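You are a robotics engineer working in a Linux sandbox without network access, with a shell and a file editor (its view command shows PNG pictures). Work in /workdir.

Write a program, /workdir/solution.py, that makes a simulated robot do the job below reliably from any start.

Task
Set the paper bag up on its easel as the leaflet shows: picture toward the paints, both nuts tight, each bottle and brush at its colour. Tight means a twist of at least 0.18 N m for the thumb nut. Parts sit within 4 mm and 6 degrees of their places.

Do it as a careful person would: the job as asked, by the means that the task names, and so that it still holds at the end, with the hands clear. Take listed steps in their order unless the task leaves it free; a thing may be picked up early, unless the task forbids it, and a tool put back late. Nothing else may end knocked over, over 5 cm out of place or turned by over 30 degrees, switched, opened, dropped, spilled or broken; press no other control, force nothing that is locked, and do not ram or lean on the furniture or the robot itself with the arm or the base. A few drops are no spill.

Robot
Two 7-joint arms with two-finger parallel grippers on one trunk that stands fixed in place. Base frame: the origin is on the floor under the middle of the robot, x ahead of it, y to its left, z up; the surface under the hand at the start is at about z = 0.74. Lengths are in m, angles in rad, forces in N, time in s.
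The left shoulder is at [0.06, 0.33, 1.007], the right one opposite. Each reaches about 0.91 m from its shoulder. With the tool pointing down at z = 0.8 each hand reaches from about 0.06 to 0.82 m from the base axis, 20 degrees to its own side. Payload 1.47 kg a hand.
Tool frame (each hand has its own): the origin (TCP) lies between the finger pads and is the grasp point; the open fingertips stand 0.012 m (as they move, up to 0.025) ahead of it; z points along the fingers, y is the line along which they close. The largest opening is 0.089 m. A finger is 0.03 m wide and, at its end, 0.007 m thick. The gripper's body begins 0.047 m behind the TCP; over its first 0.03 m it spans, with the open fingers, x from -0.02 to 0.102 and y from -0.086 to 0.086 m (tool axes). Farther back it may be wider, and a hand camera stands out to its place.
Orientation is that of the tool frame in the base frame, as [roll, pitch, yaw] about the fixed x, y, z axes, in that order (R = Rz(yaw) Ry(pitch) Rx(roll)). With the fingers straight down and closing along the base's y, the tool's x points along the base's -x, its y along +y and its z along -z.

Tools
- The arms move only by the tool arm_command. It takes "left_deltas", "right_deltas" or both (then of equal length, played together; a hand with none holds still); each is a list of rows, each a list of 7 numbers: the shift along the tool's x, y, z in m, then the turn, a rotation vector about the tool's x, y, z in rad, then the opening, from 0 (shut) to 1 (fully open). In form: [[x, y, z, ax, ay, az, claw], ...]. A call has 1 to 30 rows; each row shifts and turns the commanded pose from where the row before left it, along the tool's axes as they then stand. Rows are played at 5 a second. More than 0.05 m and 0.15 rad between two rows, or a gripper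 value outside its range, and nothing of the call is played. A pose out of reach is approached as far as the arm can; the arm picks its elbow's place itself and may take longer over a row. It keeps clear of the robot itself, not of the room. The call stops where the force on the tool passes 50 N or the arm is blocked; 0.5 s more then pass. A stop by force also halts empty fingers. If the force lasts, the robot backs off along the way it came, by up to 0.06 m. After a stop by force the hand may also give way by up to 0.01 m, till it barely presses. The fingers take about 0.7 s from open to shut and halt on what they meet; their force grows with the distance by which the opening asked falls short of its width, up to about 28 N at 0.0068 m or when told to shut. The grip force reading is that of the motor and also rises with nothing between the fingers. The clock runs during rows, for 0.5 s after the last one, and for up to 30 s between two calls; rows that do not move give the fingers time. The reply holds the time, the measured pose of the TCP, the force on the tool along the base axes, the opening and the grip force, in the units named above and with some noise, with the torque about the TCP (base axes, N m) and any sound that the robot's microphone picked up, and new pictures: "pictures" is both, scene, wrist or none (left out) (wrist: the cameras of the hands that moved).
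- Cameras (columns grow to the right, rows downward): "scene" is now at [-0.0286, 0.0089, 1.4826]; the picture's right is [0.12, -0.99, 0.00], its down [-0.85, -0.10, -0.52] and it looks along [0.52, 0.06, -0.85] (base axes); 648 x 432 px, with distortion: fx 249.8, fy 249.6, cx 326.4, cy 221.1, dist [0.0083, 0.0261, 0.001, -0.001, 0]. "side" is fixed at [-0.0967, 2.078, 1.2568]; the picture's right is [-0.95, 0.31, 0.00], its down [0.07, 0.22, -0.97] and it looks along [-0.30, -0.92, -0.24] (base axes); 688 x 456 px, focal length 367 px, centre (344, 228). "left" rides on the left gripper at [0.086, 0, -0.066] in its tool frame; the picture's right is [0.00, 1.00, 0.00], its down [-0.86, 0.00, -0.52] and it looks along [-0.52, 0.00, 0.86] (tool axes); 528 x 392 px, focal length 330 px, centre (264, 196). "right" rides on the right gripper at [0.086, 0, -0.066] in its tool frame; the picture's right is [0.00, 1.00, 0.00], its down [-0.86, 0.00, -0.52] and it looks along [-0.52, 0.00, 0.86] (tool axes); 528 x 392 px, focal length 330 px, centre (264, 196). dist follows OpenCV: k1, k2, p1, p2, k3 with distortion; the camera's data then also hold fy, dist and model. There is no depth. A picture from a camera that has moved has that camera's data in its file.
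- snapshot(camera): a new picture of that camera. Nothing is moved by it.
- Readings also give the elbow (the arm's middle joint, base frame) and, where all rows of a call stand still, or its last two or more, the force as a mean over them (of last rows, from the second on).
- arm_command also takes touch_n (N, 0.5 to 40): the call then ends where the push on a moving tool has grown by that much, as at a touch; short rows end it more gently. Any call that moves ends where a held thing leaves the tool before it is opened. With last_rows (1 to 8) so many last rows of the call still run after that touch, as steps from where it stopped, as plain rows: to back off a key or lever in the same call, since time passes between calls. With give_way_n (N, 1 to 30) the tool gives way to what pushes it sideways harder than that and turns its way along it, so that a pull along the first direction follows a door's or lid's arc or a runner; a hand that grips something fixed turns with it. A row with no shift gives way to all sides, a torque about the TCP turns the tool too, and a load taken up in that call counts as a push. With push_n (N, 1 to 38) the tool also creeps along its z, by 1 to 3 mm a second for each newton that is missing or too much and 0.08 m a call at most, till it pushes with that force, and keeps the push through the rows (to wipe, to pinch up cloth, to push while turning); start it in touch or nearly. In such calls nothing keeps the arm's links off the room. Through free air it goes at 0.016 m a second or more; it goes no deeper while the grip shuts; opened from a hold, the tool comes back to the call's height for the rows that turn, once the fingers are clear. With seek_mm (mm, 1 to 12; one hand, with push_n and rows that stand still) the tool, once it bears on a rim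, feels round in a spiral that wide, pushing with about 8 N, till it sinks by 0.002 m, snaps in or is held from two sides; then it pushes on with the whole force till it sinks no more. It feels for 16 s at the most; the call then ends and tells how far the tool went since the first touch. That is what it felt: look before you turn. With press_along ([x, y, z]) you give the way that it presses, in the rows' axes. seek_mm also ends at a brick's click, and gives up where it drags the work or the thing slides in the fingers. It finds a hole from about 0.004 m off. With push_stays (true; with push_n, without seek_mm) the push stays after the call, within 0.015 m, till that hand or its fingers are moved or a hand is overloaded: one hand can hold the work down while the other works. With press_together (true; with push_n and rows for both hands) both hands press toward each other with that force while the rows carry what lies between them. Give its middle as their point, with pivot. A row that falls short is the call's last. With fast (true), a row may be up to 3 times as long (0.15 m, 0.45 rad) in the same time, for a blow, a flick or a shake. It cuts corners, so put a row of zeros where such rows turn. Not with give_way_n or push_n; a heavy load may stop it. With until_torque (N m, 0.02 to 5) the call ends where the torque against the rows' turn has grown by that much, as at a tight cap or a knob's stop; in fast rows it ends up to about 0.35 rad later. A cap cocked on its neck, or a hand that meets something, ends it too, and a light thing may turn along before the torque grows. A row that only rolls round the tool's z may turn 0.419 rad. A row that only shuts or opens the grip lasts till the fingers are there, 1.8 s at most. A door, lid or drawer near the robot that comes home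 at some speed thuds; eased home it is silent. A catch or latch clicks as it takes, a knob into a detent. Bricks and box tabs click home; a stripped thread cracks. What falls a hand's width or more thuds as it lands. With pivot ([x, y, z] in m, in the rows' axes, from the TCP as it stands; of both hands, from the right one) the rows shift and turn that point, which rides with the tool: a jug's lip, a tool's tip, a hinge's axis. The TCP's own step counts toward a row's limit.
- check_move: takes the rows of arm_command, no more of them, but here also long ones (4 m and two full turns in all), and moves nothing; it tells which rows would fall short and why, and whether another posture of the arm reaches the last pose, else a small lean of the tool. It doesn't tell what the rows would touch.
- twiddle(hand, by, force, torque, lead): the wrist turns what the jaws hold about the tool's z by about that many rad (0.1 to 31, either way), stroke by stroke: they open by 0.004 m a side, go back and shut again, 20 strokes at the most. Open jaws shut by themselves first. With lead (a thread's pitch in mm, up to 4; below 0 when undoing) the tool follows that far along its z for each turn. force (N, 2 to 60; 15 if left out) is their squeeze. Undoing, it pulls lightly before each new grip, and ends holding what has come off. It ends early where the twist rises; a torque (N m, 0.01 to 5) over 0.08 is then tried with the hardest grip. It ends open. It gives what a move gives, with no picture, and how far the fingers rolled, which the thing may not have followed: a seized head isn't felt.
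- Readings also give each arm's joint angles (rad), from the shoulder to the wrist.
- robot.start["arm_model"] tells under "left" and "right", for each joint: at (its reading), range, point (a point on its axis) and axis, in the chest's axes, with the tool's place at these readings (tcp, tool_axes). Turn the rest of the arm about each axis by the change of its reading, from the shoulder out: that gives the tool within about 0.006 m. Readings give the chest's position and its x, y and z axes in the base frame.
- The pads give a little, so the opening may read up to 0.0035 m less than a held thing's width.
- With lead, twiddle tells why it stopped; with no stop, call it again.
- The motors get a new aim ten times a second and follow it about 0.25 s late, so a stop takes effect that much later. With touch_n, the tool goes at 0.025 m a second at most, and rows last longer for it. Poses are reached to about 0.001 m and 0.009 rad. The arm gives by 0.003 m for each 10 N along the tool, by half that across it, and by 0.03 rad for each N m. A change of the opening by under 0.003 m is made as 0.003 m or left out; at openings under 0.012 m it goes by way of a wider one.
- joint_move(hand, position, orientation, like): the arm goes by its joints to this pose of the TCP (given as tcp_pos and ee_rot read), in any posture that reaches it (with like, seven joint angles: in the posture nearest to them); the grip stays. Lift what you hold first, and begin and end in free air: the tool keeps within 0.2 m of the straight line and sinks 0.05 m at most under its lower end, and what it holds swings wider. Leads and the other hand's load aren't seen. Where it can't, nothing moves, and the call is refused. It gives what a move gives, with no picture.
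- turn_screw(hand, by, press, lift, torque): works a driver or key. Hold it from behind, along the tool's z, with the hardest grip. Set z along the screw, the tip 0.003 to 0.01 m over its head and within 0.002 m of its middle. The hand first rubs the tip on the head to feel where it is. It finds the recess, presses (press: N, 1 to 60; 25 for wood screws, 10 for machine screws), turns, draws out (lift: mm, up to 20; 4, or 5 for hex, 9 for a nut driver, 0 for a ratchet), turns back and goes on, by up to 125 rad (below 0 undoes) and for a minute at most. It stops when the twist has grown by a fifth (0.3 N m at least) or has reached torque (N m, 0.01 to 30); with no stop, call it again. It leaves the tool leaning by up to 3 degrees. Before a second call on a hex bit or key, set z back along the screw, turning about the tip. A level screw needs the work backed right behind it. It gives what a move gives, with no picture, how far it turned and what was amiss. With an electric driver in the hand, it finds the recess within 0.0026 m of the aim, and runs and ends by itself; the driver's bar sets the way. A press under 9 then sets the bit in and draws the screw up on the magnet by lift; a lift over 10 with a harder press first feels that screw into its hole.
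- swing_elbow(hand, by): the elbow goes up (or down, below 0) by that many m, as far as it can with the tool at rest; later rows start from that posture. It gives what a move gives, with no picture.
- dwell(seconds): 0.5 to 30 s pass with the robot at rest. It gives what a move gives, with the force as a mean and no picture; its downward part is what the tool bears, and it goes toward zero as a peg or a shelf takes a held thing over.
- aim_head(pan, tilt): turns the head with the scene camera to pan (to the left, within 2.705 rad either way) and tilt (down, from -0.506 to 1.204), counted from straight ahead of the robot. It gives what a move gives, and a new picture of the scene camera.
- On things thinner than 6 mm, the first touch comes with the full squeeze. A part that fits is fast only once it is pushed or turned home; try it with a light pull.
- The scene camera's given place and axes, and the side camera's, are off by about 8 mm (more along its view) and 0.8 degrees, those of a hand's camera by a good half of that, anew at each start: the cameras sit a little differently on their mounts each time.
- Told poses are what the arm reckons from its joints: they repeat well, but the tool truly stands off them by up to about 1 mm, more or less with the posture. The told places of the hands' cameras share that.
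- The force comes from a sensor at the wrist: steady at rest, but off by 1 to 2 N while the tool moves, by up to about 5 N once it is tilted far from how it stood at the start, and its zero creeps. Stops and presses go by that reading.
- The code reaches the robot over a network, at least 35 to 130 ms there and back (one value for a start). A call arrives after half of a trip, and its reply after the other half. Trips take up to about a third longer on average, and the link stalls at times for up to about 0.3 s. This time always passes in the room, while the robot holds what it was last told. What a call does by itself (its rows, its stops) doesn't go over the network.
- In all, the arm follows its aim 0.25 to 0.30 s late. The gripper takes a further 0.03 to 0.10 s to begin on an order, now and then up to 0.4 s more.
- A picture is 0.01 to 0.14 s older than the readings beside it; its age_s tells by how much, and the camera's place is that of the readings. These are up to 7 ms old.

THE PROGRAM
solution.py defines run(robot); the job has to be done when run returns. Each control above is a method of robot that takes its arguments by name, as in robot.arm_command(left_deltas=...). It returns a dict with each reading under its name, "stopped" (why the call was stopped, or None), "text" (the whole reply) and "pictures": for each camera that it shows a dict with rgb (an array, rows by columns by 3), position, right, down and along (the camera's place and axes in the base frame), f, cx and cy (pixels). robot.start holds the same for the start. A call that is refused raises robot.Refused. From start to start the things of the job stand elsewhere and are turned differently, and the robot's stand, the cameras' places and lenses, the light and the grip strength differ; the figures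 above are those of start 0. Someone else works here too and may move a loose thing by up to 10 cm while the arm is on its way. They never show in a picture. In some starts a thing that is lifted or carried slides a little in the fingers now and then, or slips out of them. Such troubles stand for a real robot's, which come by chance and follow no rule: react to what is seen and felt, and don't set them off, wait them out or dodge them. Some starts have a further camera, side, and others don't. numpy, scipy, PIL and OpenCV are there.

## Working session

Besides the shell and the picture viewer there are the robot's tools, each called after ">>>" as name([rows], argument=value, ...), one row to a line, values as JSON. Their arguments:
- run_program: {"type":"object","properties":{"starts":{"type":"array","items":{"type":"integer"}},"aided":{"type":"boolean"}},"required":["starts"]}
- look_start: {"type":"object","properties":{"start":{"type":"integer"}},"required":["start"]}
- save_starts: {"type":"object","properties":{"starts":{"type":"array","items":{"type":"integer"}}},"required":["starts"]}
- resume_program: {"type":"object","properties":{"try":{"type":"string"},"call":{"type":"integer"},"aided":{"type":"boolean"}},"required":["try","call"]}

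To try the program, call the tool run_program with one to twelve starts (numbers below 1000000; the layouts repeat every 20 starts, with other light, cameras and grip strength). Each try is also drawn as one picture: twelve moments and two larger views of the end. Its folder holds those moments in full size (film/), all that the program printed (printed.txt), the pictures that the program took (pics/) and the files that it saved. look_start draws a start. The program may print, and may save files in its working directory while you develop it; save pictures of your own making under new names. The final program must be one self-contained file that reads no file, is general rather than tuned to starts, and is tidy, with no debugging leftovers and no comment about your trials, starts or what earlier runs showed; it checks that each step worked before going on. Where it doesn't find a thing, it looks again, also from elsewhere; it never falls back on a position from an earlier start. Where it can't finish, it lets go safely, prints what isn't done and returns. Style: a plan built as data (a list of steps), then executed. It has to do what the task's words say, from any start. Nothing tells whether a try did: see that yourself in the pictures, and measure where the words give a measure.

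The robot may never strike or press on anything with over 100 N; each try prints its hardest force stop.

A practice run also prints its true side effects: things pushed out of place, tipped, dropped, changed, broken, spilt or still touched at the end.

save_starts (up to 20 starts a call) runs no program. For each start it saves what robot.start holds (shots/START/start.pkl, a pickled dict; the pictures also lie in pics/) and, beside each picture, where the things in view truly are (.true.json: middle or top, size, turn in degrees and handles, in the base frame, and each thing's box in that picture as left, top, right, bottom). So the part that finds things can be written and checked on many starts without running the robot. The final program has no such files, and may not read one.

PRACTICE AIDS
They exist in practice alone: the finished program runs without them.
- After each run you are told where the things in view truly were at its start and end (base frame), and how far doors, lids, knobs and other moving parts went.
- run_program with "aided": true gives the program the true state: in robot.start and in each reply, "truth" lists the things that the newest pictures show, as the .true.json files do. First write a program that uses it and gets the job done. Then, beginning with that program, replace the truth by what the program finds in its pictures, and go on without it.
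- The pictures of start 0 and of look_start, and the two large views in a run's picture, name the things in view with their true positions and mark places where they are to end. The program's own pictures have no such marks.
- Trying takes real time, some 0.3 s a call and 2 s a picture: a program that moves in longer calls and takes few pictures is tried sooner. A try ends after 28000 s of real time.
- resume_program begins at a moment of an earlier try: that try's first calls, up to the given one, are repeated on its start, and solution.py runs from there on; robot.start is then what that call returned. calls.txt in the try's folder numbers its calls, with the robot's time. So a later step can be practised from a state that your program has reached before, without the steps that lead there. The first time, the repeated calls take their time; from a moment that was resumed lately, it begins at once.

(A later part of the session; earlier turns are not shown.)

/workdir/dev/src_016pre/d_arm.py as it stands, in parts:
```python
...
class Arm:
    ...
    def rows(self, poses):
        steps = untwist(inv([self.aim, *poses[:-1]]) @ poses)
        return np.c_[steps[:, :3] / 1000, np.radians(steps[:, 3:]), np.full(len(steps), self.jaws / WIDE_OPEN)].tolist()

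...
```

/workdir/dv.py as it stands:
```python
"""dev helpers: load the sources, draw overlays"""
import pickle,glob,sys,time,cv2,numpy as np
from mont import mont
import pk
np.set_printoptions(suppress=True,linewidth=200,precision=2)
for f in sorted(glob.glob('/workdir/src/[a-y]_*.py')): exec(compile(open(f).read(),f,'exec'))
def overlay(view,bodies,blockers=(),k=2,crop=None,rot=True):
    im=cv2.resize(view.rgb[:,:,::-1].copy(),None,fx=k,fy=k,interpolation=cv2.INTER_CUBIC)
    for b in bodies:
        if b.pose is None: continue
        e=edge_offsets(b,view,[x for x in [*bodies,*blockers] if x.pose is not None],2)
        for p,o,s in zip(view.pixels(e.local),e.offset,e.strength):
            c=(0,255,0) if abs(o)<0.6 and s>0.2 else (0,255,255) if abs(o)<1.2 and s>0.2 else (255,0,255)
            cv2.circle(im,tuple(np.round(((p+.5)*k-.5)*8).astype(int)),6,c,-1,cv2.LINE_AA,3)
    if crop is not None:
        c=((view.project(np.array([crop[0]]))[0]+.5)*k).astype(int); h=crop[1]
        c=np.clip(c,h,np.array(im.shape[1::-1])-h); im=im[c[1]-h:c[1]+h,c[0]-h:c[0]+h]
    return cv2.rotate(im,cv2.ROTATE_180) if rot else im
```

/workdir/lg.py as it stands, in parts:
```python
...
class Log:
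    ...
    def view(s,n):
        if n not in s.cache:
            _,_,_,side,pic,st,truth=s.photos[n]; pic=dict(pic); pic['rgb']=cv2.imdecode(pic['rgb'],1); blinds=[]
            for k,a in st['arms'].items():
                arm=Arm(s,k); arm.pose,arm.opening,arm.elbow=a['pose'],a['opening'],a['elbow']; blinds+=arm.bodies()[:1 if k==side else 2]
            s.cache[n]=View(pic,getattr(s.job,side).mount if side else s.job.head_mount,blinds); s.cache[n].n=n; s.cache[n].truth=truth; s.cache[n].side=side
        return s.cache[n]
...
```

>>> run_program(starts=[120,121,122,124,125,126,129,131], aided=true)

```text
start 120: the simulator could not run this start; take another

start 121: the simulator could not run this start; take another

start 122: the simulator could not run this start; take another

start 124: the program ran to its end; ended at 4632 s after 2694 calls; force stops 1, the hardest at 60 N; side effects: easel black on the floor; picture: runs/016_start124/film.png
truly, at the start (base frame, m): grooved upright middle [0.493, 0.221, 0.859], turned -90.0 degrees; grooved upright middle [0.493, 0.131, 0.859], turned -90.0 degrees; half painted gift bag middle [0.6, 0.176, 0.86], turned -90.0 degrees; slotted bar middle [0.385, 0.255, 0.754], turned -84.0 degrees; barn red craft bottle middle [0.549, -0.367, 0.799], turned -108.0 degrees; pine craft bottle middle [0.55, -0.311, 0.799], turned -31.0 degrees; black mop brush middle [0.598, -0.419, 0.828], turned -90.0 degrees; blue mop brush middle [0.598, -0.339, 0.828], turned -90.0 degrees; thumb nut middle [0.435, -0.31, 0.756], turned -77.0 degrees; thumb nut middle [0.352, -0.414, 0.756], turned 99.0 degrees; easel base middle [0.528, -0.104, 0.764], turned -90.0 degrees; easel work board middle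 [0.508, -0.104, 0.755], turned -90.0 degrees
truly, at the end (base frame, m): grooved upright middle [0.564, -0.03, 0.865], turned -91.0 degrees; grooved upright middle [0.564, -0.177, 0.865], turned -91.0 degrees; half painted gift bag middle [0.44, -0.128, 0.775], turned -1.0 degrees; slotted bar middle [0.564, -0.103, 0.955], turned -89.0 degrees; barn red craft bottle middle [0.494, -0.003, 0.809], turned -167.0 degrees; pine craft bottle middle [0.001, -0.213, 0.062], turned 106.0 degrees; black mop brush middle [-0.024, -0.675, 0.006], turned -75.0 degrees; blue mop brush middle [0.494, -0.209, 0.834], turned 27.0 degrees; thumb nut middle [0.564, -0.03, 0.967], turned -55.0 degrees; thumb nut middle [0.564, -0.177, 0.967], turned 126.0 degrees
DROP left upright
Trying to stand the left upright: the left upright slipped out of the fingers
Trying to stand the left upright: stopped in row 7 (left hand): the force on the tool passed its limit at 60 N (the readings are from after the stop); the commanded pose is now the measured one
Trying to stand the left upright: the left upright is not where it was
Trying to stand the left upright: the left upright cannot be gripped where it is
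DROP bag
Trying to slide the bag in: the bag slipped out of the fingers
Trying to slide the bag in: the bag cannot be gripped where it is
Trying to lay the bar on: the bar slipped out of the fingers
Trying to stand the green bottle: the green bottle does not go in
Trying to stand the green bottle: the green bottle does not go in
Trying to stand the green bottle: the green bottle does not go in
Trying to stand the green bottle: the green bottle does not go in
Trying to stand the green bottle: the green bottle does not go in
Trying to stand the black brush: the black brush does not go in
Trying to stand the black brush: the black brush does not go in
Trying to stand the black brush: the black brush does not go in
Trying to stand the black brush: the black brush does not go in
Trying to stand the black brush: the right hand fell short of its aim
Trying to stand the blue brush: the right hand fell short of its aim
Trying to stand the blue brush: the right hand fell short of its aim
Trying to stand the blue brush: the right hand fell short of its aim
Trying to stand the blue brush: the right hand fell short of its aim
DROP blue brush
Trying to stand the blue brush: the right hand fell short of its aim
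Trying to stand the green bottle: the green bottle is nowhere to be seen
Trying to stand the green bottle: the green bottle is nowhere to be seen
Trying to stand the green bottle: the green bottle is nowhere to be seen
Trying to stand the green bottle: the green bottle is nowhere to be seen
Trying to stand the green bottle: the green bottle is nowhere to be seen
Trying to stand the black brush: the black brush is not where it was
Trying to stand the black brush: the black brush is not where it was
Trying to stand the black brush: the black brush cannot be gripped where it is
Trying to stand the black brush: the black brush has shifted
Trying to stand the black brush: the black brush is not where it was
Not done: stand the green bottle, stand the black brush.

start 125: the program ran to its end; ended at 3256 s after 1978 calls; force stops 0; side effects: none; picture: runs/016_start125/film.png
truly, at the start (base frame, m): grooved upright middle [0.543, 0.371, 0.859], turned -90.0 degrees; grooved upright middle [0.543, 0.281, 0.859], turned -90.0 degrees; half painted gift bag middle [0.65, 0.326, 0.86], turned -90.0 degrees; slotted bar middle [0.438, 0.136, 0.754], turned 112.0 degrees; barn red craft bottle middle [0.567, -0.213, 0.799], turned -13.0 degrees; pine craft bottle middle [0.465, -0.103, 0.799], turned -121.0 degrees; black mop brush middle [0.648, -0.269, 0.828], turned -90.0 degrees; blue mop brush middle [0.648, -0.189, 0.828], turned -90.0 degrees; thumb nut middle [0.415, -0.158, 0.756], turned -117.0 degrees; thumb nut middle [0.443, -0.301, 0.756], turned -38.0 degrees; easel base middle [0.578, 0.046, 0.764], turned -90.0 degrees; easel work board middle [0.558, 0.046, 0.755], turned -90.0 degrees
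truly, at the end (base frame, m): grooved upright middle [0.614, 0.119, 0.865], turned -91.0 degrees; grooved upright middle [0.613, -0.028, 0.865], turned -92.0 degrees; half painted gift bag middle [0.613, 0.046, 0.886], turned -90.0 degrees; slotted bar middle [0.613, 0.045, 0.955], turned 90.0 degrees; barn red craft bottle middle [0.544, 0.147, 0.809], turned 15.0 degrees; pine craft bottle middle [0.544, 0.086, 0.809], turned 180.0 degrees; black mop brush middle [0.564, -0.117, 0.824], turned -31.0 degrees; blue mop brush middle [0.543, -0.059, 0.834], turned -86.0 degrees; thumb nut middle [0.462, -0.127, 0.762], turned -82.0 degrees; thumb nut middle [0.613, -0.028, 0.967], turned 44.0 degrees
DROP left upright
Trying to stand the left upright: the left upright does not go in
Trying to stand the left upright: the left upright does not go in
Trying to stand the left upright: the left upright does not go in
Trying to stand the left upright: the left upright does not go in
Trying to stand the left upright: the left upright does not go in
DROP black brush
Trying to stand the black brush: the black brush slipped out of the fingers
Trying to stand the black brush: the black brush is not where it was
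Trying to stand the black brush: the right hand finds no place to go to
Trying to stand the black brush: the fingers missed the black brush
Trying to stand the black brush: the black brush is not where it was
Trying to stand the blue brush: the right hand has no clear way
Trying to stand the blue brush: the right hand has no clear way
Trying to slide the bag in: the bag is not where it was
Trying to slide the bag in: the bag has shifted
Trying to screw on the left nut: the left nut slipped out of the fingers
Trying to screw on the left nut: the left nut has shifted
Trying to screw on the left nut: the left nut has shifted
Trying to screw on the left nut: the left nut has shifted
Trying to screw on the left nut: the left nut has shifted
DROP right nut
Trying to screw on the right nut: the right nut slipped out of the fingers
Trying to stand the black brush: the black brush is not where it was
Trying to stand the black brush: the black brush is not where it was
Trying to stand the black brush: the black brush is not where it was
Trying to stand the black brush: the black brush is not where it was
Trying to stand the black brush: the black brush is not where it was
Not done: screw on the left nut, stand the black brush.

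start 126: the program ran to its end; ended at 1249 s after 622 calls; force stops 0; side effects: none; picture: runs/016_start126/film.png
truly, at the start (base frame, m): grooved upright middle [0.543, 0.321, 0.859], turned -90.0 degrees; grooved upright middle [0.543, 0.231, 0.859], turned -90.0 degrees; half painted gift bag middle [0.65, 0.276, 0.86], turned -90.0 degrees; slotted bar middle [0.477, 0.372, 0.754], turned -95.0 degrees; barn red craft bottle middle [0.55, -0.348, 0.799], turned -134.0 degrees; pine craft bottle middle [0.495, -0.216, 0.799], turned -109.0 degrees; black mop brush middle [0.648, -0.319, 0.828], turned -90.0 degrees; blue mop brush middle [0.648, -0.239, 0.828], turned -90.0 degrees; thumb nut middle [0.398, -0.282, 0.756], turned 48.0 degrees; thumb nut middle [0.401, -0.367, 0.756], turned -138.0 degrees; easel base middle [0.578, -0.004, 0.764], turned -90.0 degrees; easel work board middle [0.558, -0.004, 0.755], turned -90.0 degrees
truly, at the end (base frame, m): grooved upright middle [0.613, 0.069, 0.865], turned -91.0 degrees; grooved upright middle [0.613, -0.077, 0.865], turned -92.0 degrees; half painted gift bag middle [0.613, -0.003, 0.886], turned -89.0 degrees; slotted bar middle [0.613, -0.003, 0.955], turned -89.0 degrees; barn red craft bottle middle [0.543, 0.096, 0.809], turned -163.0 degrees; pine craft bottle middle [0.543, 0.036, 0.809], turned -62.0 degrees; black mop brush middle [0.543, -0.059, 0.834], turned -61.0 degrees; blue mop brush middle [0.543, -0.109, 0.834], turned -59.0 degrees; thumb nut middle [0.613, 0.069, 0.967], turned 150.0 degrees; thumb nut middle [0.613, -0.077, 0.967], turned -170.0 degrees
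DROP left upright
DROP left nut
Trying to screw on the left nut: the left nut slipped out of the fingers
Trying to screw on the left nut: the left nut is not down on the bar
Trying to screw on the left nut: the left nut is not down on the bar
DROP green bottle
Trying to stand the green bottle: the green bottle slipped out of the fingers
The easel is set up.

start 129: the program ran to its end; ended at 2722 s after 854 calls; force stops 0; side effects: none; picture: runs/016_start129/film.png
truly, at the start (base frame, m): grooved upright middle [0.443, 0.221, 0.859], turned -90.0 degrees; grooved upright middle [0.443, 0.131, 0.859], turned -90.0 degrees; half painted gift bag middle [0.55, 0.176, 0.86], turned -90.0 degrees; slotted bar middle [0.361, -0.035, 0.754], turned 94.0 degrees; barn red craft bottle middle [0.428, -0.42, 0.799], turned -112.0 degrees; pine craft bottle middle [0.473, -0.354, 0.799], turned 100.0 degrees; black mop brush middle [0.548, -0.419, 0.828], turned -90.0 degrees; blue mop brush middle [0.548, -0.339, 0.828], turned -90.0 degrees; thumb nut middle [0.321, -0.316, 0.756], turned 111.0 degrees; thumb nut middle [0.328, -0.421, 0.756], turned -38.0 degrees; easel base middle [0.478, -0.104, 0.764], turned -90.0 degrees; easel work board middle [0.458, -0.104, 0.755], turned -90.0 degrees
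truly, at the end (base frame, m): grooved upright middle [0.453, 0.184, 0.877], turned -90.0 degrees; grooved upright middle [0.513, -0.178, 0.865], turned -91.0 degrees; half painted gift bag middle [0.55, 0.176, 0.86], turned -90.0 degrees; slotted bar middle [0.361, -0.035, 0.754], turned 94.0 degrees; barn red craft bottle middle [0.443, -0.004, 0.809], turned -49.0 degrees; pine craft bottle middle [0.443, -0.064, 0.809], turned 143.0 degrees; black mop brush middle [0.443, -0.159, 0.834], turned -29.0 degrees; blue mop brush middle [0.443, -0.209, 0.834], turned -89.0 degrees; thumb nut middle [0.321, -0.316, 0.756], turned 111.0 degrees; thumb nut middle [0.328, -0.421, 0.756], turned -38.0 degrees
DROP left upright
Trying to stand the left upright: the left upright slipped out of the fingers
Trying to stand the left upright: the left upright is nowhere to be seen
Trying to stand the left upright: the left upright is nowhere to be seen
Trying to stand the left upright: the left upright cannot be gripped where it is
Trying to stand the left upright: the left upright is nowhere to be seen
Trying to stand the red bottle: the red bottle slipped out of the fingers
DROP green bottle
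Trying to stand the green bottle: the green bottle slipped out of the fingers
Trying to stand the left upright: the left upright is nowhere to be seen
Trying to stand the left upright: the left upright is nowhere to be seen
Trying to stand the left upright: the left upright is nowhere to be seen
Trying to stand the left upright: the left upright is nowhere to be seen
Trying to stand the left upright: the left upright is nowhere to be seen
Not done: stand the left upright, slide the bag in, lay the bar on, screw on the left nut, screw on the right nut.

start 131: the program ran to its end; ended at 1398 s after 901 calls; force stops 0; side effects: none; picture: runs/016_start131/film.png
truly, at the start (base frame, m): grooved upright middle [0.443, 0.271, 0.859], turned -90.0 degrees; grooved upright middle [0.443, 0.181, 0.859], turned -90.0 degrees; half painted gift bag middle [0.55, 0.226, 0.86], turned -90.0 degrees; slotted bar middle [0.337, 0.283, 0.754], turned 75.0 degrees; barn red craft bottle middle [0.399, -0.436, 0.799], turned -160.0 degrees; pine craft bottle middle [0.363, -0.342, 0.799], turned 161.0 degrees; black mop brush middle [0.548, -0.369, 0.828], turned -90.0 degrees; blue mop brush middle [0.548, -0.289, 0.828], turned -90.0 degrees; thumb nut middle [0.298, -0.328, 0.756], turned -157.0 degrees; thumb nut middle [0.325, -0.398, 0.756], turned 90.0 degrees; easel base middle [0.478, -0.054, 0.764], turned -90.0 degrees; easel work board middle [0.458, -0.054, 0.755], turned -90.0 degrees; bag easel leaflet middle [0.741, -0.181, 0.873], turned -89.0 degrees
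truly, at the end (base frame, m): grooved upright middle [0.443, 0.271, 0.859], turned -90.0 degrees; grooved upright middle [0.545, -0.161, 0.85], turned 85.0 degrees; half painted gift bag middle [0.553, 0.226, 0.86], turned -90.0 degrees; slotted bar middle [0.337, 0.283, 0.754], turned 75.0 degrees; barn red craft bottle middle [0.443, 0.046, 0.809], turned -102.0 degrees; pine craft bottle middle [0.443, -0.014, 0.809], turned -167.0 degrees; black mop brush middle [0.443, -0.109, 0.834], turned -59.0 degrees; blue mop brush middle [0.596, -0.244, 0.755], turned -133.0 degrees; thumb nut middle [0.298, -0.328, 0.756], turned -157.0 degrees; thumb nut middle [0.325, -0.398, 0.756], turned 90.0 degrees
DROP right upright
Trying to stand the right upright: the right upright slipped out of the fingers
Trying to stand the right upright: the right upright cannot be gripped where it is
Trying to stand the right upright: the right upright is not where it was
Trying to stand the right upright: the left hand finds no place to go to
Trying to stand the right upright: the right upright cannot be gripped where it is
DROP blue brush
Trying to stand the blue brush: the blue brush slipped out of the fingers
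Trying to stand the blue brush: the blue brush cannot be gripped where it is
Trying to stand the blue brush: the blue brush cannot be gripped where it is
Trying to stand the blue brush: the blue brush cannot be gripped where it is
Trying to stand the blue brush: the blue brush cannot be gripped where it is
Trying to stand the right upright: the right upright cannot be gripped where it is
Trying to stand the right upright: the right upright does not go in
Trying to stand the right upright: the right upright does not go in
Trying to stand the right upright: the right upright does not go in
Trying to stand the right upright: the right upright does not go in
Trying to stand the blue brush: the blue brush cannot be gripped where it is
Trying to stand the blue brush: the blue brush cannot be gripped where it is
Trying to stand the blue brush: the blue brush cannot be gripped where it is
Trying to stand the blue brush: the blue brush cannot be gripped where it is
Trying to stand the blue brush: the blue brush cannot be gripped where it is
Not done: stand the right upright, stand the left upright, slide the bag in, lay the bar on, screw on the left nut, screw on the right nut, stand the blue brush.
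```

```bash
cd /workdir; ls runs/016_start124 runs/016_start120 2>&1 | head -20; f=$(find runs/016_start124 -name dbg.txt); grep -vE "steer|sink|gauge|measure_held|TEXT|watch" $f | cut -c1-210 | sed -n 14,75p
```

```text
runs/016_start120:
dbg.txt
pics
printed.txt
solution.py

runs/016_start124:
calls.txt
dbg.txt
film
film.png
log.pkl
pics
printed.txt
solution.py
[  71.5 #51]  take_stock -> [ 0.02  0.35 -0.01  0.01 -0.01  0.04] cpu 52.6
[  71.5 #51]  choose_grip -> True right upright final True cpu 0.1
[  71.5 #51]  pick right upright right tilt 10 cam [0.  1.  0.2] slack 99 roll -49 bend 58 at [  0.   3. 157.]
[ 105.0 #54]   resight -> True right upright [16] [-35.2 235.2   4.3   0.   -0.   -0.4] err [-0.1  0.1  0.3] true tilt 0 yaw -90.0 cpu 0.5
[ 114.5 #59]  pick -> opening 23.9 cpu 0.6
[ 114.5 #59]  lower_into right upright right tilt 10 cam [0.  1.  0.2] slack 177 roll -83 bend 58 final True at [ 35.  -73.5  10.   -0.    0.    0. ]
[ 148.2 #83]  confirm -> True right upright cpu 1.3
[ 148.2 #83]  choose_grip -> True left upright final True cpu 0.0
[ 148.2 #83]  pick left upright left tilt 0 cam [ 0. -1.  0.] slack 239 roll -76 bend 57 at [  0.   0. 157.]
[ 157.7 #89]   resight -> True left upright [24] [-35.3 324.8   4.1  -0.    0.    0.8] err [-0.2 -0.   0.1] true tilt 0 yaw -90.0 cpu 0.5
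[ 167.3 #94]  pick -> opening 23.9 cpu 0.6
[ 167.3 #94]  lower_into left upright left tilt 0 cam [-0. -1.  0.] slack 77 roll -54 bend 70 final True at [35.  73.5 10.   0.  -0.  -0. ]
[ 169.3 #96]   DROP left upright [-25.61 289.29  87.79   0.11   0.15   0.73]
[ 171.9 #98]   !! lower_into the left upright slipped out of the fingers
[ 175.5 #100]  find left upright
[ 186.4 #107]   search -> left upright [25, 26] [ 51.2 490.2  56.8  92.2  62.5 -79.6] err [ 37.6 102.9 -86.6] true tilt 0 yaw -93.0 cpu 2.0
[ 186.4 #107]  choose_grip -> True left upright final True cpu 0.2
[ 186.4 #107]  pick left upright left tilt 38 cam [0.3 0.7 0.6] slack 245 roll 127 bend 48 at [ 1.  0. 74.]
[ 190.9 #109]      stop: stopped in row 7 (left hand): the force on the tool passed its limit at 60 N (the readings are from after the stop); the [ 0.2 -0.2 -1. ] [ 0.06 -0.02 -0.01]
[ 190.9 #109]   !! pick stopped in row 7 (left hand): the force on the tool passed its limit at 60 N (the readings are from after the stop); the commanded pose is now the measured one
[ 190.9 #109]  choose_grip -> True left upright final True cpu 0.1
[ 190.9 #109]  pick left upright left tilt 38 cam [-0.3 -0.7 -0.6] slack 245 roll -53 bend 48 at [ 1. -0. 74.]
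[ 199.1 #113]   resight -> False left upright [27] [ 51.2 490.2  56.8  92.2  62.5 -79.6] err [-12.4 213.9   8.4] true tilt 78 yaw -172.0 cpu 0.5
[ 199.1 #113]   !! pick the left upright is not where it was
[ 201.5 #114]  find left upright
[ 208.3 #120]   search -> left upright [28, 29] [ 29.2 145.   38.2 -80.7  77.7  74.4] err [-11.9  69.1 -13.8] true tilt 78 yaw -172.0 cpu 4.7
[ 208.3 #120]  choose_grip -> False left upright final True cpu 0.1
[ 208.3 #120]  choose_grip -> False left upright final False cpu 0.0
[ 208.3 #120]  find left upright
[ 223.8 #127]   search -> left upright [30, 31] [  9.7 281.8   8.9  54.7  64.3 -67.8] err [ 0.3  0.3 -2.7] true tilt 78 yaw -172.0 cpu 7.0
[ 223.8 #127]  choose_grip -> True left upright final True cpu 0.1
[ 223.8 #127]  pick left upright right tilt 18 cam [-0.1  0.9  0.3] slack 143 roll -88 bend 44 at [  1.   0. 174.]
[ 241.9 #133]   resight -> True left upright [32] [  9.1 280.4   8.9  54.5  64.4 -67.9] err [ 0.1 -0.8 -2.6] true tilt 78 yaw -172.0 cpu 0.5
[ 251.1 #138]  pick -> opening 23.9 cpu 0.7
[ 251.1 #138]  lower_into left upright right tilt 60 cam [-0.5  0.  -0.9] slack 265 roll -59 bend 34 final True at [35.  73.5 10.   0.   0.   0. ]
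[ 281.3 #159]  confirm -> True left upright cpu 1.5
[ 281.3 #159]  choose_grip -> True bag final True cpu 0.1
[ 281.3 #159]  pick bag left tilt 30 cam [-0.   0.9 -0.5] slack 155 roll 74 bend 63 at [ -0.  23. 153.]
[ 295.6 #166]   resight -> True bag [40] [ 70.  279.6   4.5  -0.1   1.   -0.3] err [-0.4 -0.1  0.4] true tilt 1 yaw -90.0 cpu 0.7
[ 307.0 #171]  pick -> opening 4.9 cpu 49.8
[ 307.0 #171]  lower_into bag left tilt 30 cam [-0.   0.9 -0.5] slack 125 roll 102 bend 50 final True at [35.2   0.01 30.   -0.    0.    0.21]
[ 313.9 #173]   DROP bag [ 33.32  33.63 256.87  -0.08  -0.08   0.34]
[ 316.7 #175]   !! lower_into the bag slipped out of the fingers
[ 320.6 #177]  find bag
[ 347.9 #191]   search -> bag [41, 42] [ -0.8  67.3  33.   53.8 -77.9  53.4] err [-1.3  0.6  0.8] true tilt 90 yaw -21.0 cpu 1.3
[ 347.9 #191]  choose_grip -> False bag final True cpu 0.0
[ 347.9 #191]  choose_grip -> False bag final False cpu 0.0
[ 347.9 #191]  find bag
[ 362.2 #198]   search -> bag [43, 44] [35.3 -0.7 30.   0.1  0.2  0.6] err [ 73.4  32.3 104.9] true tilt 90 yaw -21.0 cpu 0.1
[ 364.4 #199]  choose_grip -> True bar final True cpu 0.2
[ 364.4 #199]  pick bar right tilt 0 cam [-0.1  1.   0. ] slack 55 roll -35 bend 57 at [0. 0. 2.]
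[ 370.3 #202]   resight -> True bar [45] [-142.6  359.1    0.2   -0.    -0.  -174.1] err [0.1 0.2 0.1] true tilt 0 yaw -84.0 cpu 0.6
[ 381.8 #207]  pick -> opening 28.1 cpu 0.8
[ 381.8 #207]  lower_into bar right tilt 0 cam [-0.  1. -0.] slack 126 roll -66 bend 69 final True at [  35.21    0.01  201.     -0.     -0.   -179.79]
[ 383.6 #209]      stop: stopped in row 1 (right hand): the held thing left the tool; the commanded pose is now the measured one [-0.2  0.5 -0.2] [-0.05 -0.06 -0.04]
[ 383.6 #209]   !! lower_into the bar slipped out of the fingers
[ 387.6 #211]  find bar
[ 404.2 #220]   search -> bar [46, 47] [-142.2  359.1    0.1   -0.     0.     5.3] err [-0.5  0.2  0. ] true tilt 0 yaw -85.0 cpu 7.1
[ 404.2 #220]  choose_grip -> True bar final True cpu 0.2
[ 404.2 #220]  pick bar right tilt 0 cam [-0.1  1.   0. ] slack 55 roll -34 bend 57 at [0. 0. 2.]
[ 428.7 #229]   resight -> True bar [48] [-141.9  359.     0.2   -0.     0.     5.4] err [-0.2  0.2  0.1] true tilt 0 yaw -85.0 cpu 0.6
[ 439.1 #234]  pick -> opening 28.1 cpu 0.7
```

View /workdir/runs/016_start124/film.png

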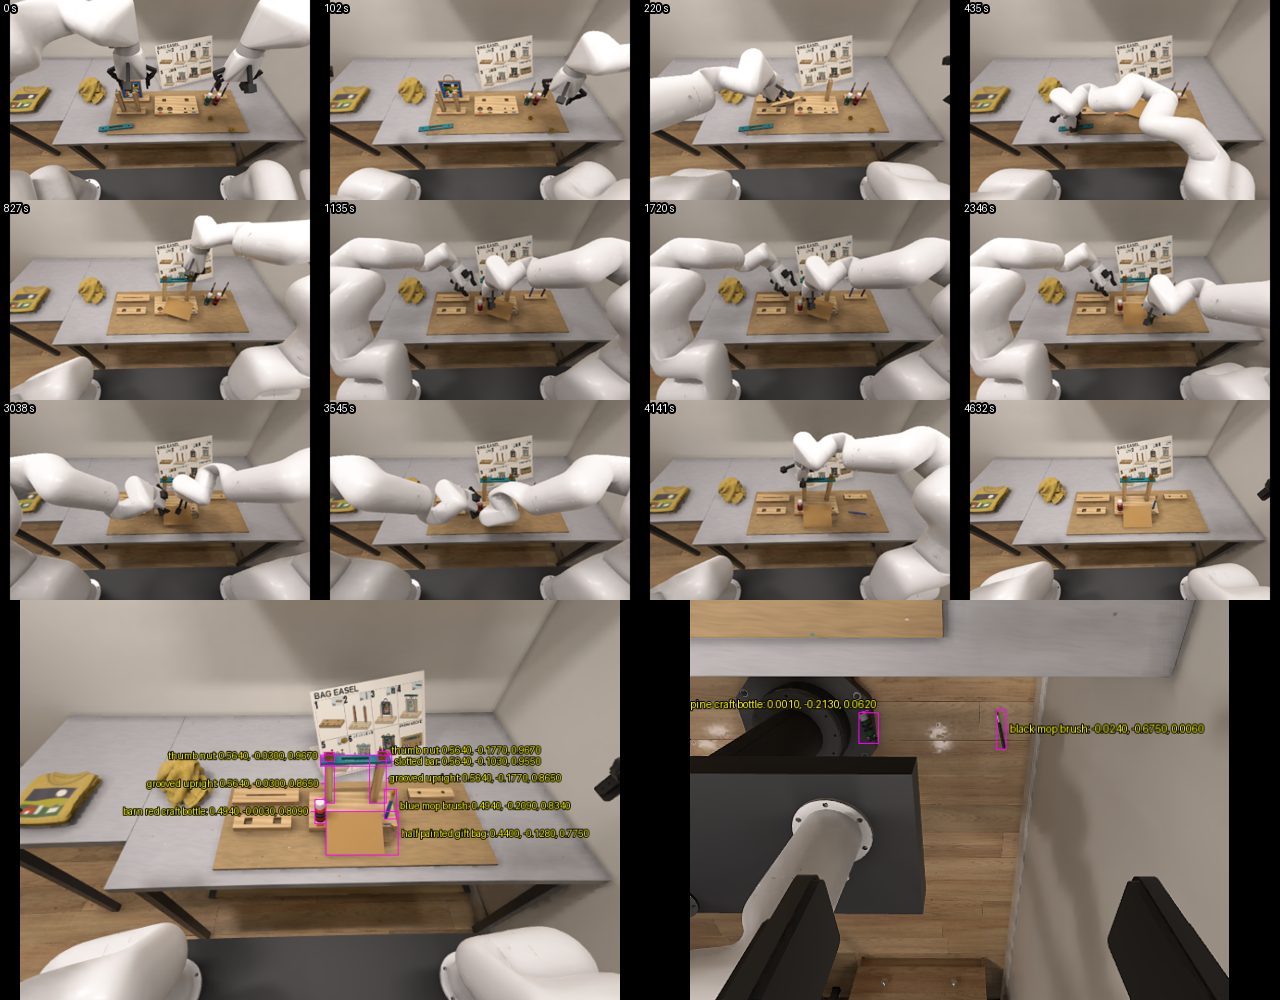

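```bash
cd /workdir && for r in 125 126 129 131; do echo == $r; f=$(find runs/016_start$r -name dbg.txt); grep -E "search|DROP|!!|resight|held thing|confirm -> False" $f | sed -n '11,$p' | grep -v "resight -> True .* yaw -90.0" | sed -E 's/ cpu .*//; s/ +/ /g; s/\[ ?([0-9.]+) #[0-9]+\]/\1/' | cut -c1-150 | awk '!/not found/ || ++n<4' | head -42; done
```

```text
== 125
169.0 DROP left upright [-33.94 324.62 39.94 0. 0.21 -0.24]
497.7 !! lower_into the left upright does not go in
820.4 !! lower_into the left upright does not go in
1095.9 !! lower_into the left upright does not go in
1421.5 !! lower_into the left upright does not go in
1780.4 !! lower_into the left upright does not go in
1842.8 resight -> True red bottle [319] [ -11.3 -258.8 0.1 -0. 0.1 -0.1] err [-0.3 1.3 -0.1] true tilt 0 yaw -13.0
1902.9 resight -> True green bottle [329] [-113.9 -148.9 0.3 -0. 0.1 -0.2] err [-0.3 0.8 -0. ] true tilt 0 yaw -121.0
1977.3 DROP black brush [ -14.95 -162.69 115. -0.24 -0.06 43.8 ]
1980.3 !! lower_into the black brush slipped out of the fingers
1993.5 search -> black brush [338, 339] not found
2005.0 search -> black brush [338, 339, 340, 341] not found
2016.1 search -> black brush not found
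2066.8 search -> black brush [-232.1 -369.9 11. 77.8 74.9 -66.3] err [-218.8 -280.3 -76.6] true tilt 0 yaw -31.0
2080.9 resight -> False black brush [350] [-231.2 -370.5 11. 77.8 74.9 -66.3] err [-218.8 -280.3 -76.6] true tilt 0 yaw -31.0
2080.9 !! pick the black brush is not where it was
2085.1 !! find the right hand finds no place to go to
2218.6 search -> black brush [-234.4 -15.9 -2.4 -69.5 69.7 69.1] err [-219.2 223.3 -78.4] true tilt 0 yaw -31.0
2237.6 resight -> True black brush [365] [-235.1 -16.2 -2.4 -69.3 69.9 68.9] err [-219.6 223. -78.4] true tilt 0 yaw -31.0
2249.3 !! pick the fingers missed the black brush
2261.0 resight -> False black brush [366] [-235.7 -16.2 -2.4 -69.3 69.9 68.9] err [-219.6 223. -78.4] true tilt 0 yaw -31.0
2261.0 !! pick the black brush is not where it was
2265.4 !! pick the right hand has no clear way
2269.6 !! pick the right hand has no clear way
2377.2 search -> left upright [377, 378] [-43.3 326.5 37.6 88.9 17. 15.9] err [-1.2 0.7 3.4] true tilt 91 yaw -180.0
2390.7 resight -> True left upright [379] [-42. 324.9 37.2 88.8 16.9 16. ] err [ 0.1 -0.9 3.2] true tilt 91 yaw -180.0
2451.1 resight -> False bag [389] [ 69.4 280.1 3.9 -0.1 1. -0.1] err [-3. 0.2 0.1] true tilt 3 yaw -90.0
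2451.1 !! pick the bag is not where it was
2522.8 search -> bag [ 69.9 280.9 3.8 -1.4 -0.1 0.6] err [-4.6 2.6 0. ] true tilt 3 yaw -90.0
2529.6 !! pick the bag has shifted
2602.4 resight -> True bar [411] [-140.8 89.7 0.3 0. 0.1 22.2] err [-0.6 -0.1 0. ] true tilt 0 yaw 112.0
2664.6 resight -> True left nut [419] [-163.2 -204.3 0.3 -0. 0.1 -0.1] err [ 0.4 -0.2 -0. ] true tilt 0 yaw -117.0
2678.1 stop: stopped in row 9 (left hand): the held thing left the tool; the commanded pose is now the measured one [ 0.1 -0.3 -0.6] [ 0.05 0.01 -0.04
2678.1 !! lower_into the left nut slipped out of the fingers
2678.1 !! tighten the left nut slipped out of the fingers
2694.8 search -> left nut [420, 421] [-123.7 -174. 13.7 -6.3 88.4 6.5] err [-0.3 0.2 0.6] true tilt 90 yaw -82.0
2710.8 resight -> True left nut [422] [-119.9 -173.3 13.2 -5.6 88.7 6.4] err [3.8 0.8 0.1] true tilt 90 yaw -82.0
2710.8 !! pick the left nut has shifted
2710.8 !! tighten the left nut has shifted
2720.1 resight -> True left nut [423] [-119.7 -173.4 13.2 -5.7 88.7 6.5] err [3.5 0.9 0.1] true tilt 90 yaw -82.0
2720.1 !! pick the left nut has shifted
2720.1 !! tighten the left nut has shifted
== 126
165.8 DROP left upright [-34.22 324.86 53.79 0. -0.03 0.58]
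287.1 resight -> True bar [46] [-100.9 376.3 0.1 0. 0. 175.3] err [-0.4 0.3 -0. ] true tilt 0 yaw -95.0
348.2 resight -> True left nut [54] [-180.3 -278. 0.1 0. 0. -0.1] err [ 0.4 -0.1 -0. ] true tilt 0 yaw 48.0
357.7 DROP left nut [-179.95 -277.95 35.96 -0.09 0.06 -0.19]
360.8 !! pick the left nut slipped out of the fingers
360.8 !! tighten the left nut slipped out of the fingers
374.1 search -> left nut [55, 56] [-219.7 -275.4 -8.9 0. 0. -0.1] err [-0. -0.6 -0. ] true tilt 180 yaw 133.0
389.2 resight -> True left nut [57] [-220. -275.4 -8.9 0. 0. -0.1] err [-0.3 -0.6 -0. ] true tilt 180 yaw 133.0
626.2 confirm -> False left nut
626.2 !! tighten the left nut is not down on the bar
666.4 confirm -> False left nut
666.4 !! tighten the left nut is not down on the bar
706.1 resight -> True right nut [77] [-178.1 -363.1 0.1 0. 0. -0.2] err [ 0.4 -0.2 0. ] true tilt 0 yaw -138.0
947.6 resight -> True red bottle [89] [ -28.1 -343.2 0.3 0. 0. -0.1] err [0.4 0.7 0.1] true tilt 0 yaw -134.0
1005.6 resight -> True green bottle [97] [ -83.2 -212.3 0.2 0. 0. -0. ] err [0.2 0.3 0. ] true tilt 0 yaw -109.0
1017.7 DROP green bottle [ -79.38 -192.91 88.59 0.26 0.05 2.32]
1020.6 !! lower_into the green bottle slipped out of the fingers
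1032.2 search -> green bottle [98, 99] [ -79.6 -193.6 0.1 0. 0. -0. ] err [ 0.7 -0.1 -0.1] true tilt 0 yaw -92.0
1040.6 resight -> True green bottle [100] [ -80. -193. 0.2 0. 0. -0.1] err [ 0.5 0.3 -0. ] true tilt 0 yaw -92.0
== 129
166.7 DROP left upright [-22.97 288.24 88.96 0. 0.09 -0.37]
169.1 !! lower_into the left upright slipped out of the fingers
182.7 search -> left upright [25, 26] not found
201.9 search -> left upright [25, 26, 27, 28] not found
231.0 search -> left upright not found
393.6 !! find the left upright is nowhere to be seen
640.9 !! find the left upright is nowhere to be seen
787.3 search -> left upright [-173. 64.7 6.2 -72.7 67.6 65. ] err [-148.7 -117.5 -125.6] true tilt 0 yaw -90.0
1027.3 !! find the left upright is nowhere to be seen
1045.9 resight -> True red bottle [89] [ -49.9 -316.2 0.1 0. -0. -0.3] err [ 0.3 -0. 0.1] true tilt 0 yaw -112.0
1058.8 stop: stopped in row 5 (right hand): the held thing left the tool; the commanded pose is now the measured one [ 0.3 -0.8 -0.5] [ 0.12 0.03 -0.0
1058.8 !! lower_into the red bottle slipped out of the fingers
1070.1 search -> red bottle [90, 91] [ -48.9 -316.8 -0.1 0. -0. -0.3] err [ 0.4 0.3 -0.1] true tilt 0 yaw -110.0
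1076.7 resight -> True red bottle [92] [ -49.1 -316.8 0.1 0. -0. -0.4] err [0.4 0.2 0. ] true tilt 0 yaw -110.0
1150.3 resight -> True green bottle [100] [ -5.1 -250.7 0.1 0. 0. -0.3] err [ 0.8 -0. 0.1] true tilt 0 yaw 100.0
1160.3 DROP green bottle [ -5.7 -251.4 50.3 -0.08 -0.06 -0.23]
1163.7 !! pick the green bottle slipped out of the fingers
1172.6 search -> green bottle [101, 102] [ -6.2 -251. -0.1 0. 0. -0.3] err [-0.3 -0.3 -0.1] true tilt 0 yaw 114.0
1178.1 resight -> True green bottle [103] [ -5.2 -250.9 0.1 0. 0. -0.3] err [ 0.2 -0.4 0. ] true tilt 0 yaw 114.0
1627.6 !! find the left upright is nowhere to be seen
1918.5 !! find the left upright is nowhere to be seen
2170.7 !! find the left upright is nowhere to be seen
2416.5 !! find the left upright is nowhere to be seen
2699.2 !! find the left upright is nowhere to be seen
== 131
127.6 DROP right upright [ 4.57 61.12 88.5 -0.06 -0.09 0.24]
129.9 !! lower_into the right upright slipped out of the fingers
139.4 search -> right upright [17, 18] [173.9 62.4 6. 59. -83.5 84.5] err [ 171.2 -104.6 -129.7] true tilt 0 yaw -86.0
157.0 search -> right upright [19, 20] [-70.2 231. 48.6 86.2 -60.2 82.3] err [-40. 68.9 -92.4] true tilt 0 yaw -86.0
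172.7 resight -> False right upright [21] [-69.6 231. 48.6 86.2 -60.2 82.2] err [-128. 56.9 7.6] true tilt 107 yaw -82.0
172.7 !! pick the right upright is not where it was
174.9 !! find the left hand finds no place to go to
194.7 search -> right upright [22, 23] [ -9. 59.8 66.1 -138.6 -6.2 -103. ] err [-0. 0.8 -0.1] true tilt 107 yaw -82.0
211.8 resight -> True red bottle [24] [ -80.9 -381.8 0. 0. -0. -0. ] err [-1.1 1. -0.1] true tilt 0 yaw -159.0
274.8 resight -> True green bottle [32] [-115.1 -287.1 0.1 -0. -0. 0.1] err [-1.1 0.9 -0.1] true tilt 0 yaw 161.0
407.4 DROP blue brush [ 23.42 -176.92 88.7 -0.08 -0.19 13.33]
410.1 !! lower_into the blue brush slipped out of the fingers
422.5 search -> blue brush [49, 50] [ 65. -141. 5.7 33.6 85.4 -33.6] err [ 0.6 -1.9 -0.4] true tilt 90 yaw -133.0
438.6 search -> blue brush [51, 52] [ 62.2 -138.2 6.7 33.8 86. -33.4] err [-2.1 1. -0.3] true tilt 90 yaw -133.0
453.1 search -> blue brush [53, 54] [ 62.3 -138.3 6.7 33.8 86. -33.4] err [-2.1 0.8 -0.2] true tilt 90 yaw -133.0
465.2 search -> blue brush [55, 56] [ 62.5 -138.1 6.4 33.7 85.6 -33.6] err [-1.9 0.9 -0. ] true tilt 90 yaw -133.0
523.2 search -> right upright [59, 60] [ -7.8 54.4 58.8 -135.8 -10.6 -105.9] err [ 1.6 -0.9 -2.9] true tilt 107 yaw -82.0
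542.2 search -> right upright [61, 62] [171.7 87.2 11.3 9.9 -72.8 1.5] err [-20.5 -2.2 5.3] true tilt 107 yaw -82.0
555.6 resight -> True right upright [63] [172. 88.9 11.4 10.1 -72.7 1.7] err [-20.3 -1.7 5.5] true tilt 107 yaw -82.0
749.1 !! lower_into the right upright does not go in
909.7 !! lower_into the right upright does not go in
1072.7 !! lower_into the right upright does not go in
1242.1 !! lower_into the right upright does not go in
1268.8 search -> blue brush [179, 180] not found
1277.8 search -> blue brush [179, 180, 181, 182] not found
1297.1 search -> blue brush not found
1312.5 search -> blue brush [ 62.6 -138.3 6.9 33.6 85.6 -33.5] err [-2.2 1. 0.6] true tilt 90 yaw -133.0
1329.5 search -> blue brush [187, 188] [ 63.4 -138.4 5.7 33.6 85.3 -33.7] err [-1.6 0.7 -0.2] true tilt 90 yaw -133.0
1340.5 search -> blue brush [189, 190] [ 63.3 -138.8 5.6 33.7 85.5 -33.7] err [-1.7 0.4 -0.5] true tilt 90 yaw -133.0
1351.0 search -> blue brush [191, 192] [ 62.9 -138.5 5.9 33.8 85.6 -33.6] err [-2. 0.6 -0.4] true tilt 90 yaw -133.0
1381.5 search -> blue brush [ 63.1 -138.1 5.5 33.5 85.5 -33.5] err [-1.7 1.2 -0.5] true tilt 90 yaw -133.0
```

```bash
cd /workdir && cat > t25.py <<'EOF'
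"""real slip events: time since the fingers shut, height"""
from lg import *
import os
for run in sorted(os.listdir('runs')):
    if run<'015' or not glob.glob(f'runs/{run}/**/log.pkl',recursive=True): continue
    L=Log(run); shut={}
    for n,e in L.calls.items():
        if e[2]!='arm_command': continue
        side='left' if 'left_deltas' in e[3] else 'right'; rows=e[3][side+'_deltas']; r=e[4]
        if rows[0][6]>0: shut.pop(side,None)
        elif side not in shut: shut[side]=(r['time'],np.array(r[side+'_tcp_pos']),r[side+'_opening'])
        if 'left the tool' in (r['stopped'] or '') and side in shut:
            print(run,n,side,'after',round(r['time']-shut[side][0],1),'s moved',((np.array(r[side+'_tcp_pos'])-shut[side][1])*1000).round(),'width',round(shut[side][2]*1000),r['stopped'][:18],'of',len(rows))
EOF
python t25.py
```

```text
015_start103 93 left after 2.0 s moved [-1. -0. 49.] width 24 stopped in row 7 ( of 7
015_start103 95 left after 6.9 s moved [-74.  42.  51.] width 24 stopped in row 21  of 21
015_start107 192 right after 5.2 s moved [-41.  84. 281.] width 26 stopped in row 14  of 30
015_start107 317 right after 3.9 s moved [-77.  62.  88.] width 25 stopped in row 7 ( of 24
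015_start112 211 right after 3.4 s moved [ 55.  -5. 119.] width 28 stopped in row 4 ( of 28
016_start124 209 right after 4.1 s moved [-4. -5. 49.] width 28 stopped in row 1 ( of 30
016_start125 1719 left after 5.6 s moved [ 46.  59. 154.] width 28 stopped in row 9 ( of 30
016_start129 343 right after 4.6 s moved [ -0.  -0. 131.] width 31 stopped in row 5 ( of 30
```

```bash
cd /workdir && cat mont.py | head -20; cat > t26.py <<'EOF'
from lg import *
ims=[]
for run,ns in (('016_start124',(25,26,30,41)),('016_start129',(25,26)),('016_start131',(17,18,22,49)),('016_start125',(338,377))):
    L=Log(run)
    for n in ns:
        im=L.view(n).rgb[:,:,::-1].copy(); cv2.putText(im,f'{run[-3:]} {n}',(5,20),0,0.7,(0,0,255),2); ims.append(cv2.resize(im,None,fx=.75,fy=.75,interpolation=cv2.INTER_AREA))
cv2.imwrite('v/a.png',np.vstack([np.hstack(ims[k:k+4]) for k in (0,4,8)]))
print(cv2.__version__, hasattr(cv2,'createLineSegmentDetector'))
print([t for t in L.view(377).truth if 'upright' in t['name']])
EOF
python t26.py
```

```text
import sys,cv2,numpy as np
def mont(files,cols,out,scale=1.0,labels=None):
    ims=[cv2.imread(f) if isinstance(f,str) else f for f in files]
    ims=[cv2.resize(i,None,fx=scale,fy=scale,interpolation=cv2.INTER_CUBIC if scale>1 else cv2.INTER_AREA) if scale!=1 else i.copy() for i in ims]
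    h=max(i.shape[0] for i in ims); w=max(i.shape[1] for i in ims)
    rows=(len(ims)+cols-1)//cols
    M=np.zeros((rows*h,cols*w,3),np.uint8)
    for k,i in enumerate(ims):
        l=labels[k] if labels else (files[k].split('/')[-1] if isinstance(files[k],str) else str(k))
        cv2.putText(i,l,(4,14),0,0.5,(0,255,255),1)
        M[k//cols*h:k//cols*h+i.shape[0],k%cols*w:k%cols*w+i.shape[1]]=i
    cv2.imwrite(out,M)
if __name__=='__main__':
    mont(sys.argv[4:],int(sys.argv[2]),sys.argv[1],float(sys.argv[3]))
4.12.0 True
[{'name': 'grooved upright', 'centre': [0.575, 0.272, 0.783], 'size': [0.024, 0.024, 0.212], 'yaw': -180.0, 'tilt': 91, 'foot_top_z': [0.769, 0.796]}, {'name': 'grooved upright', 'centre': [0.613, -0.028, 0.865], 'size': [0.024, 0.024, 0.212], 'yaw': -90.0, 'tilt': 0, 'foot_top_z': [0.759, 0.971]}]
```

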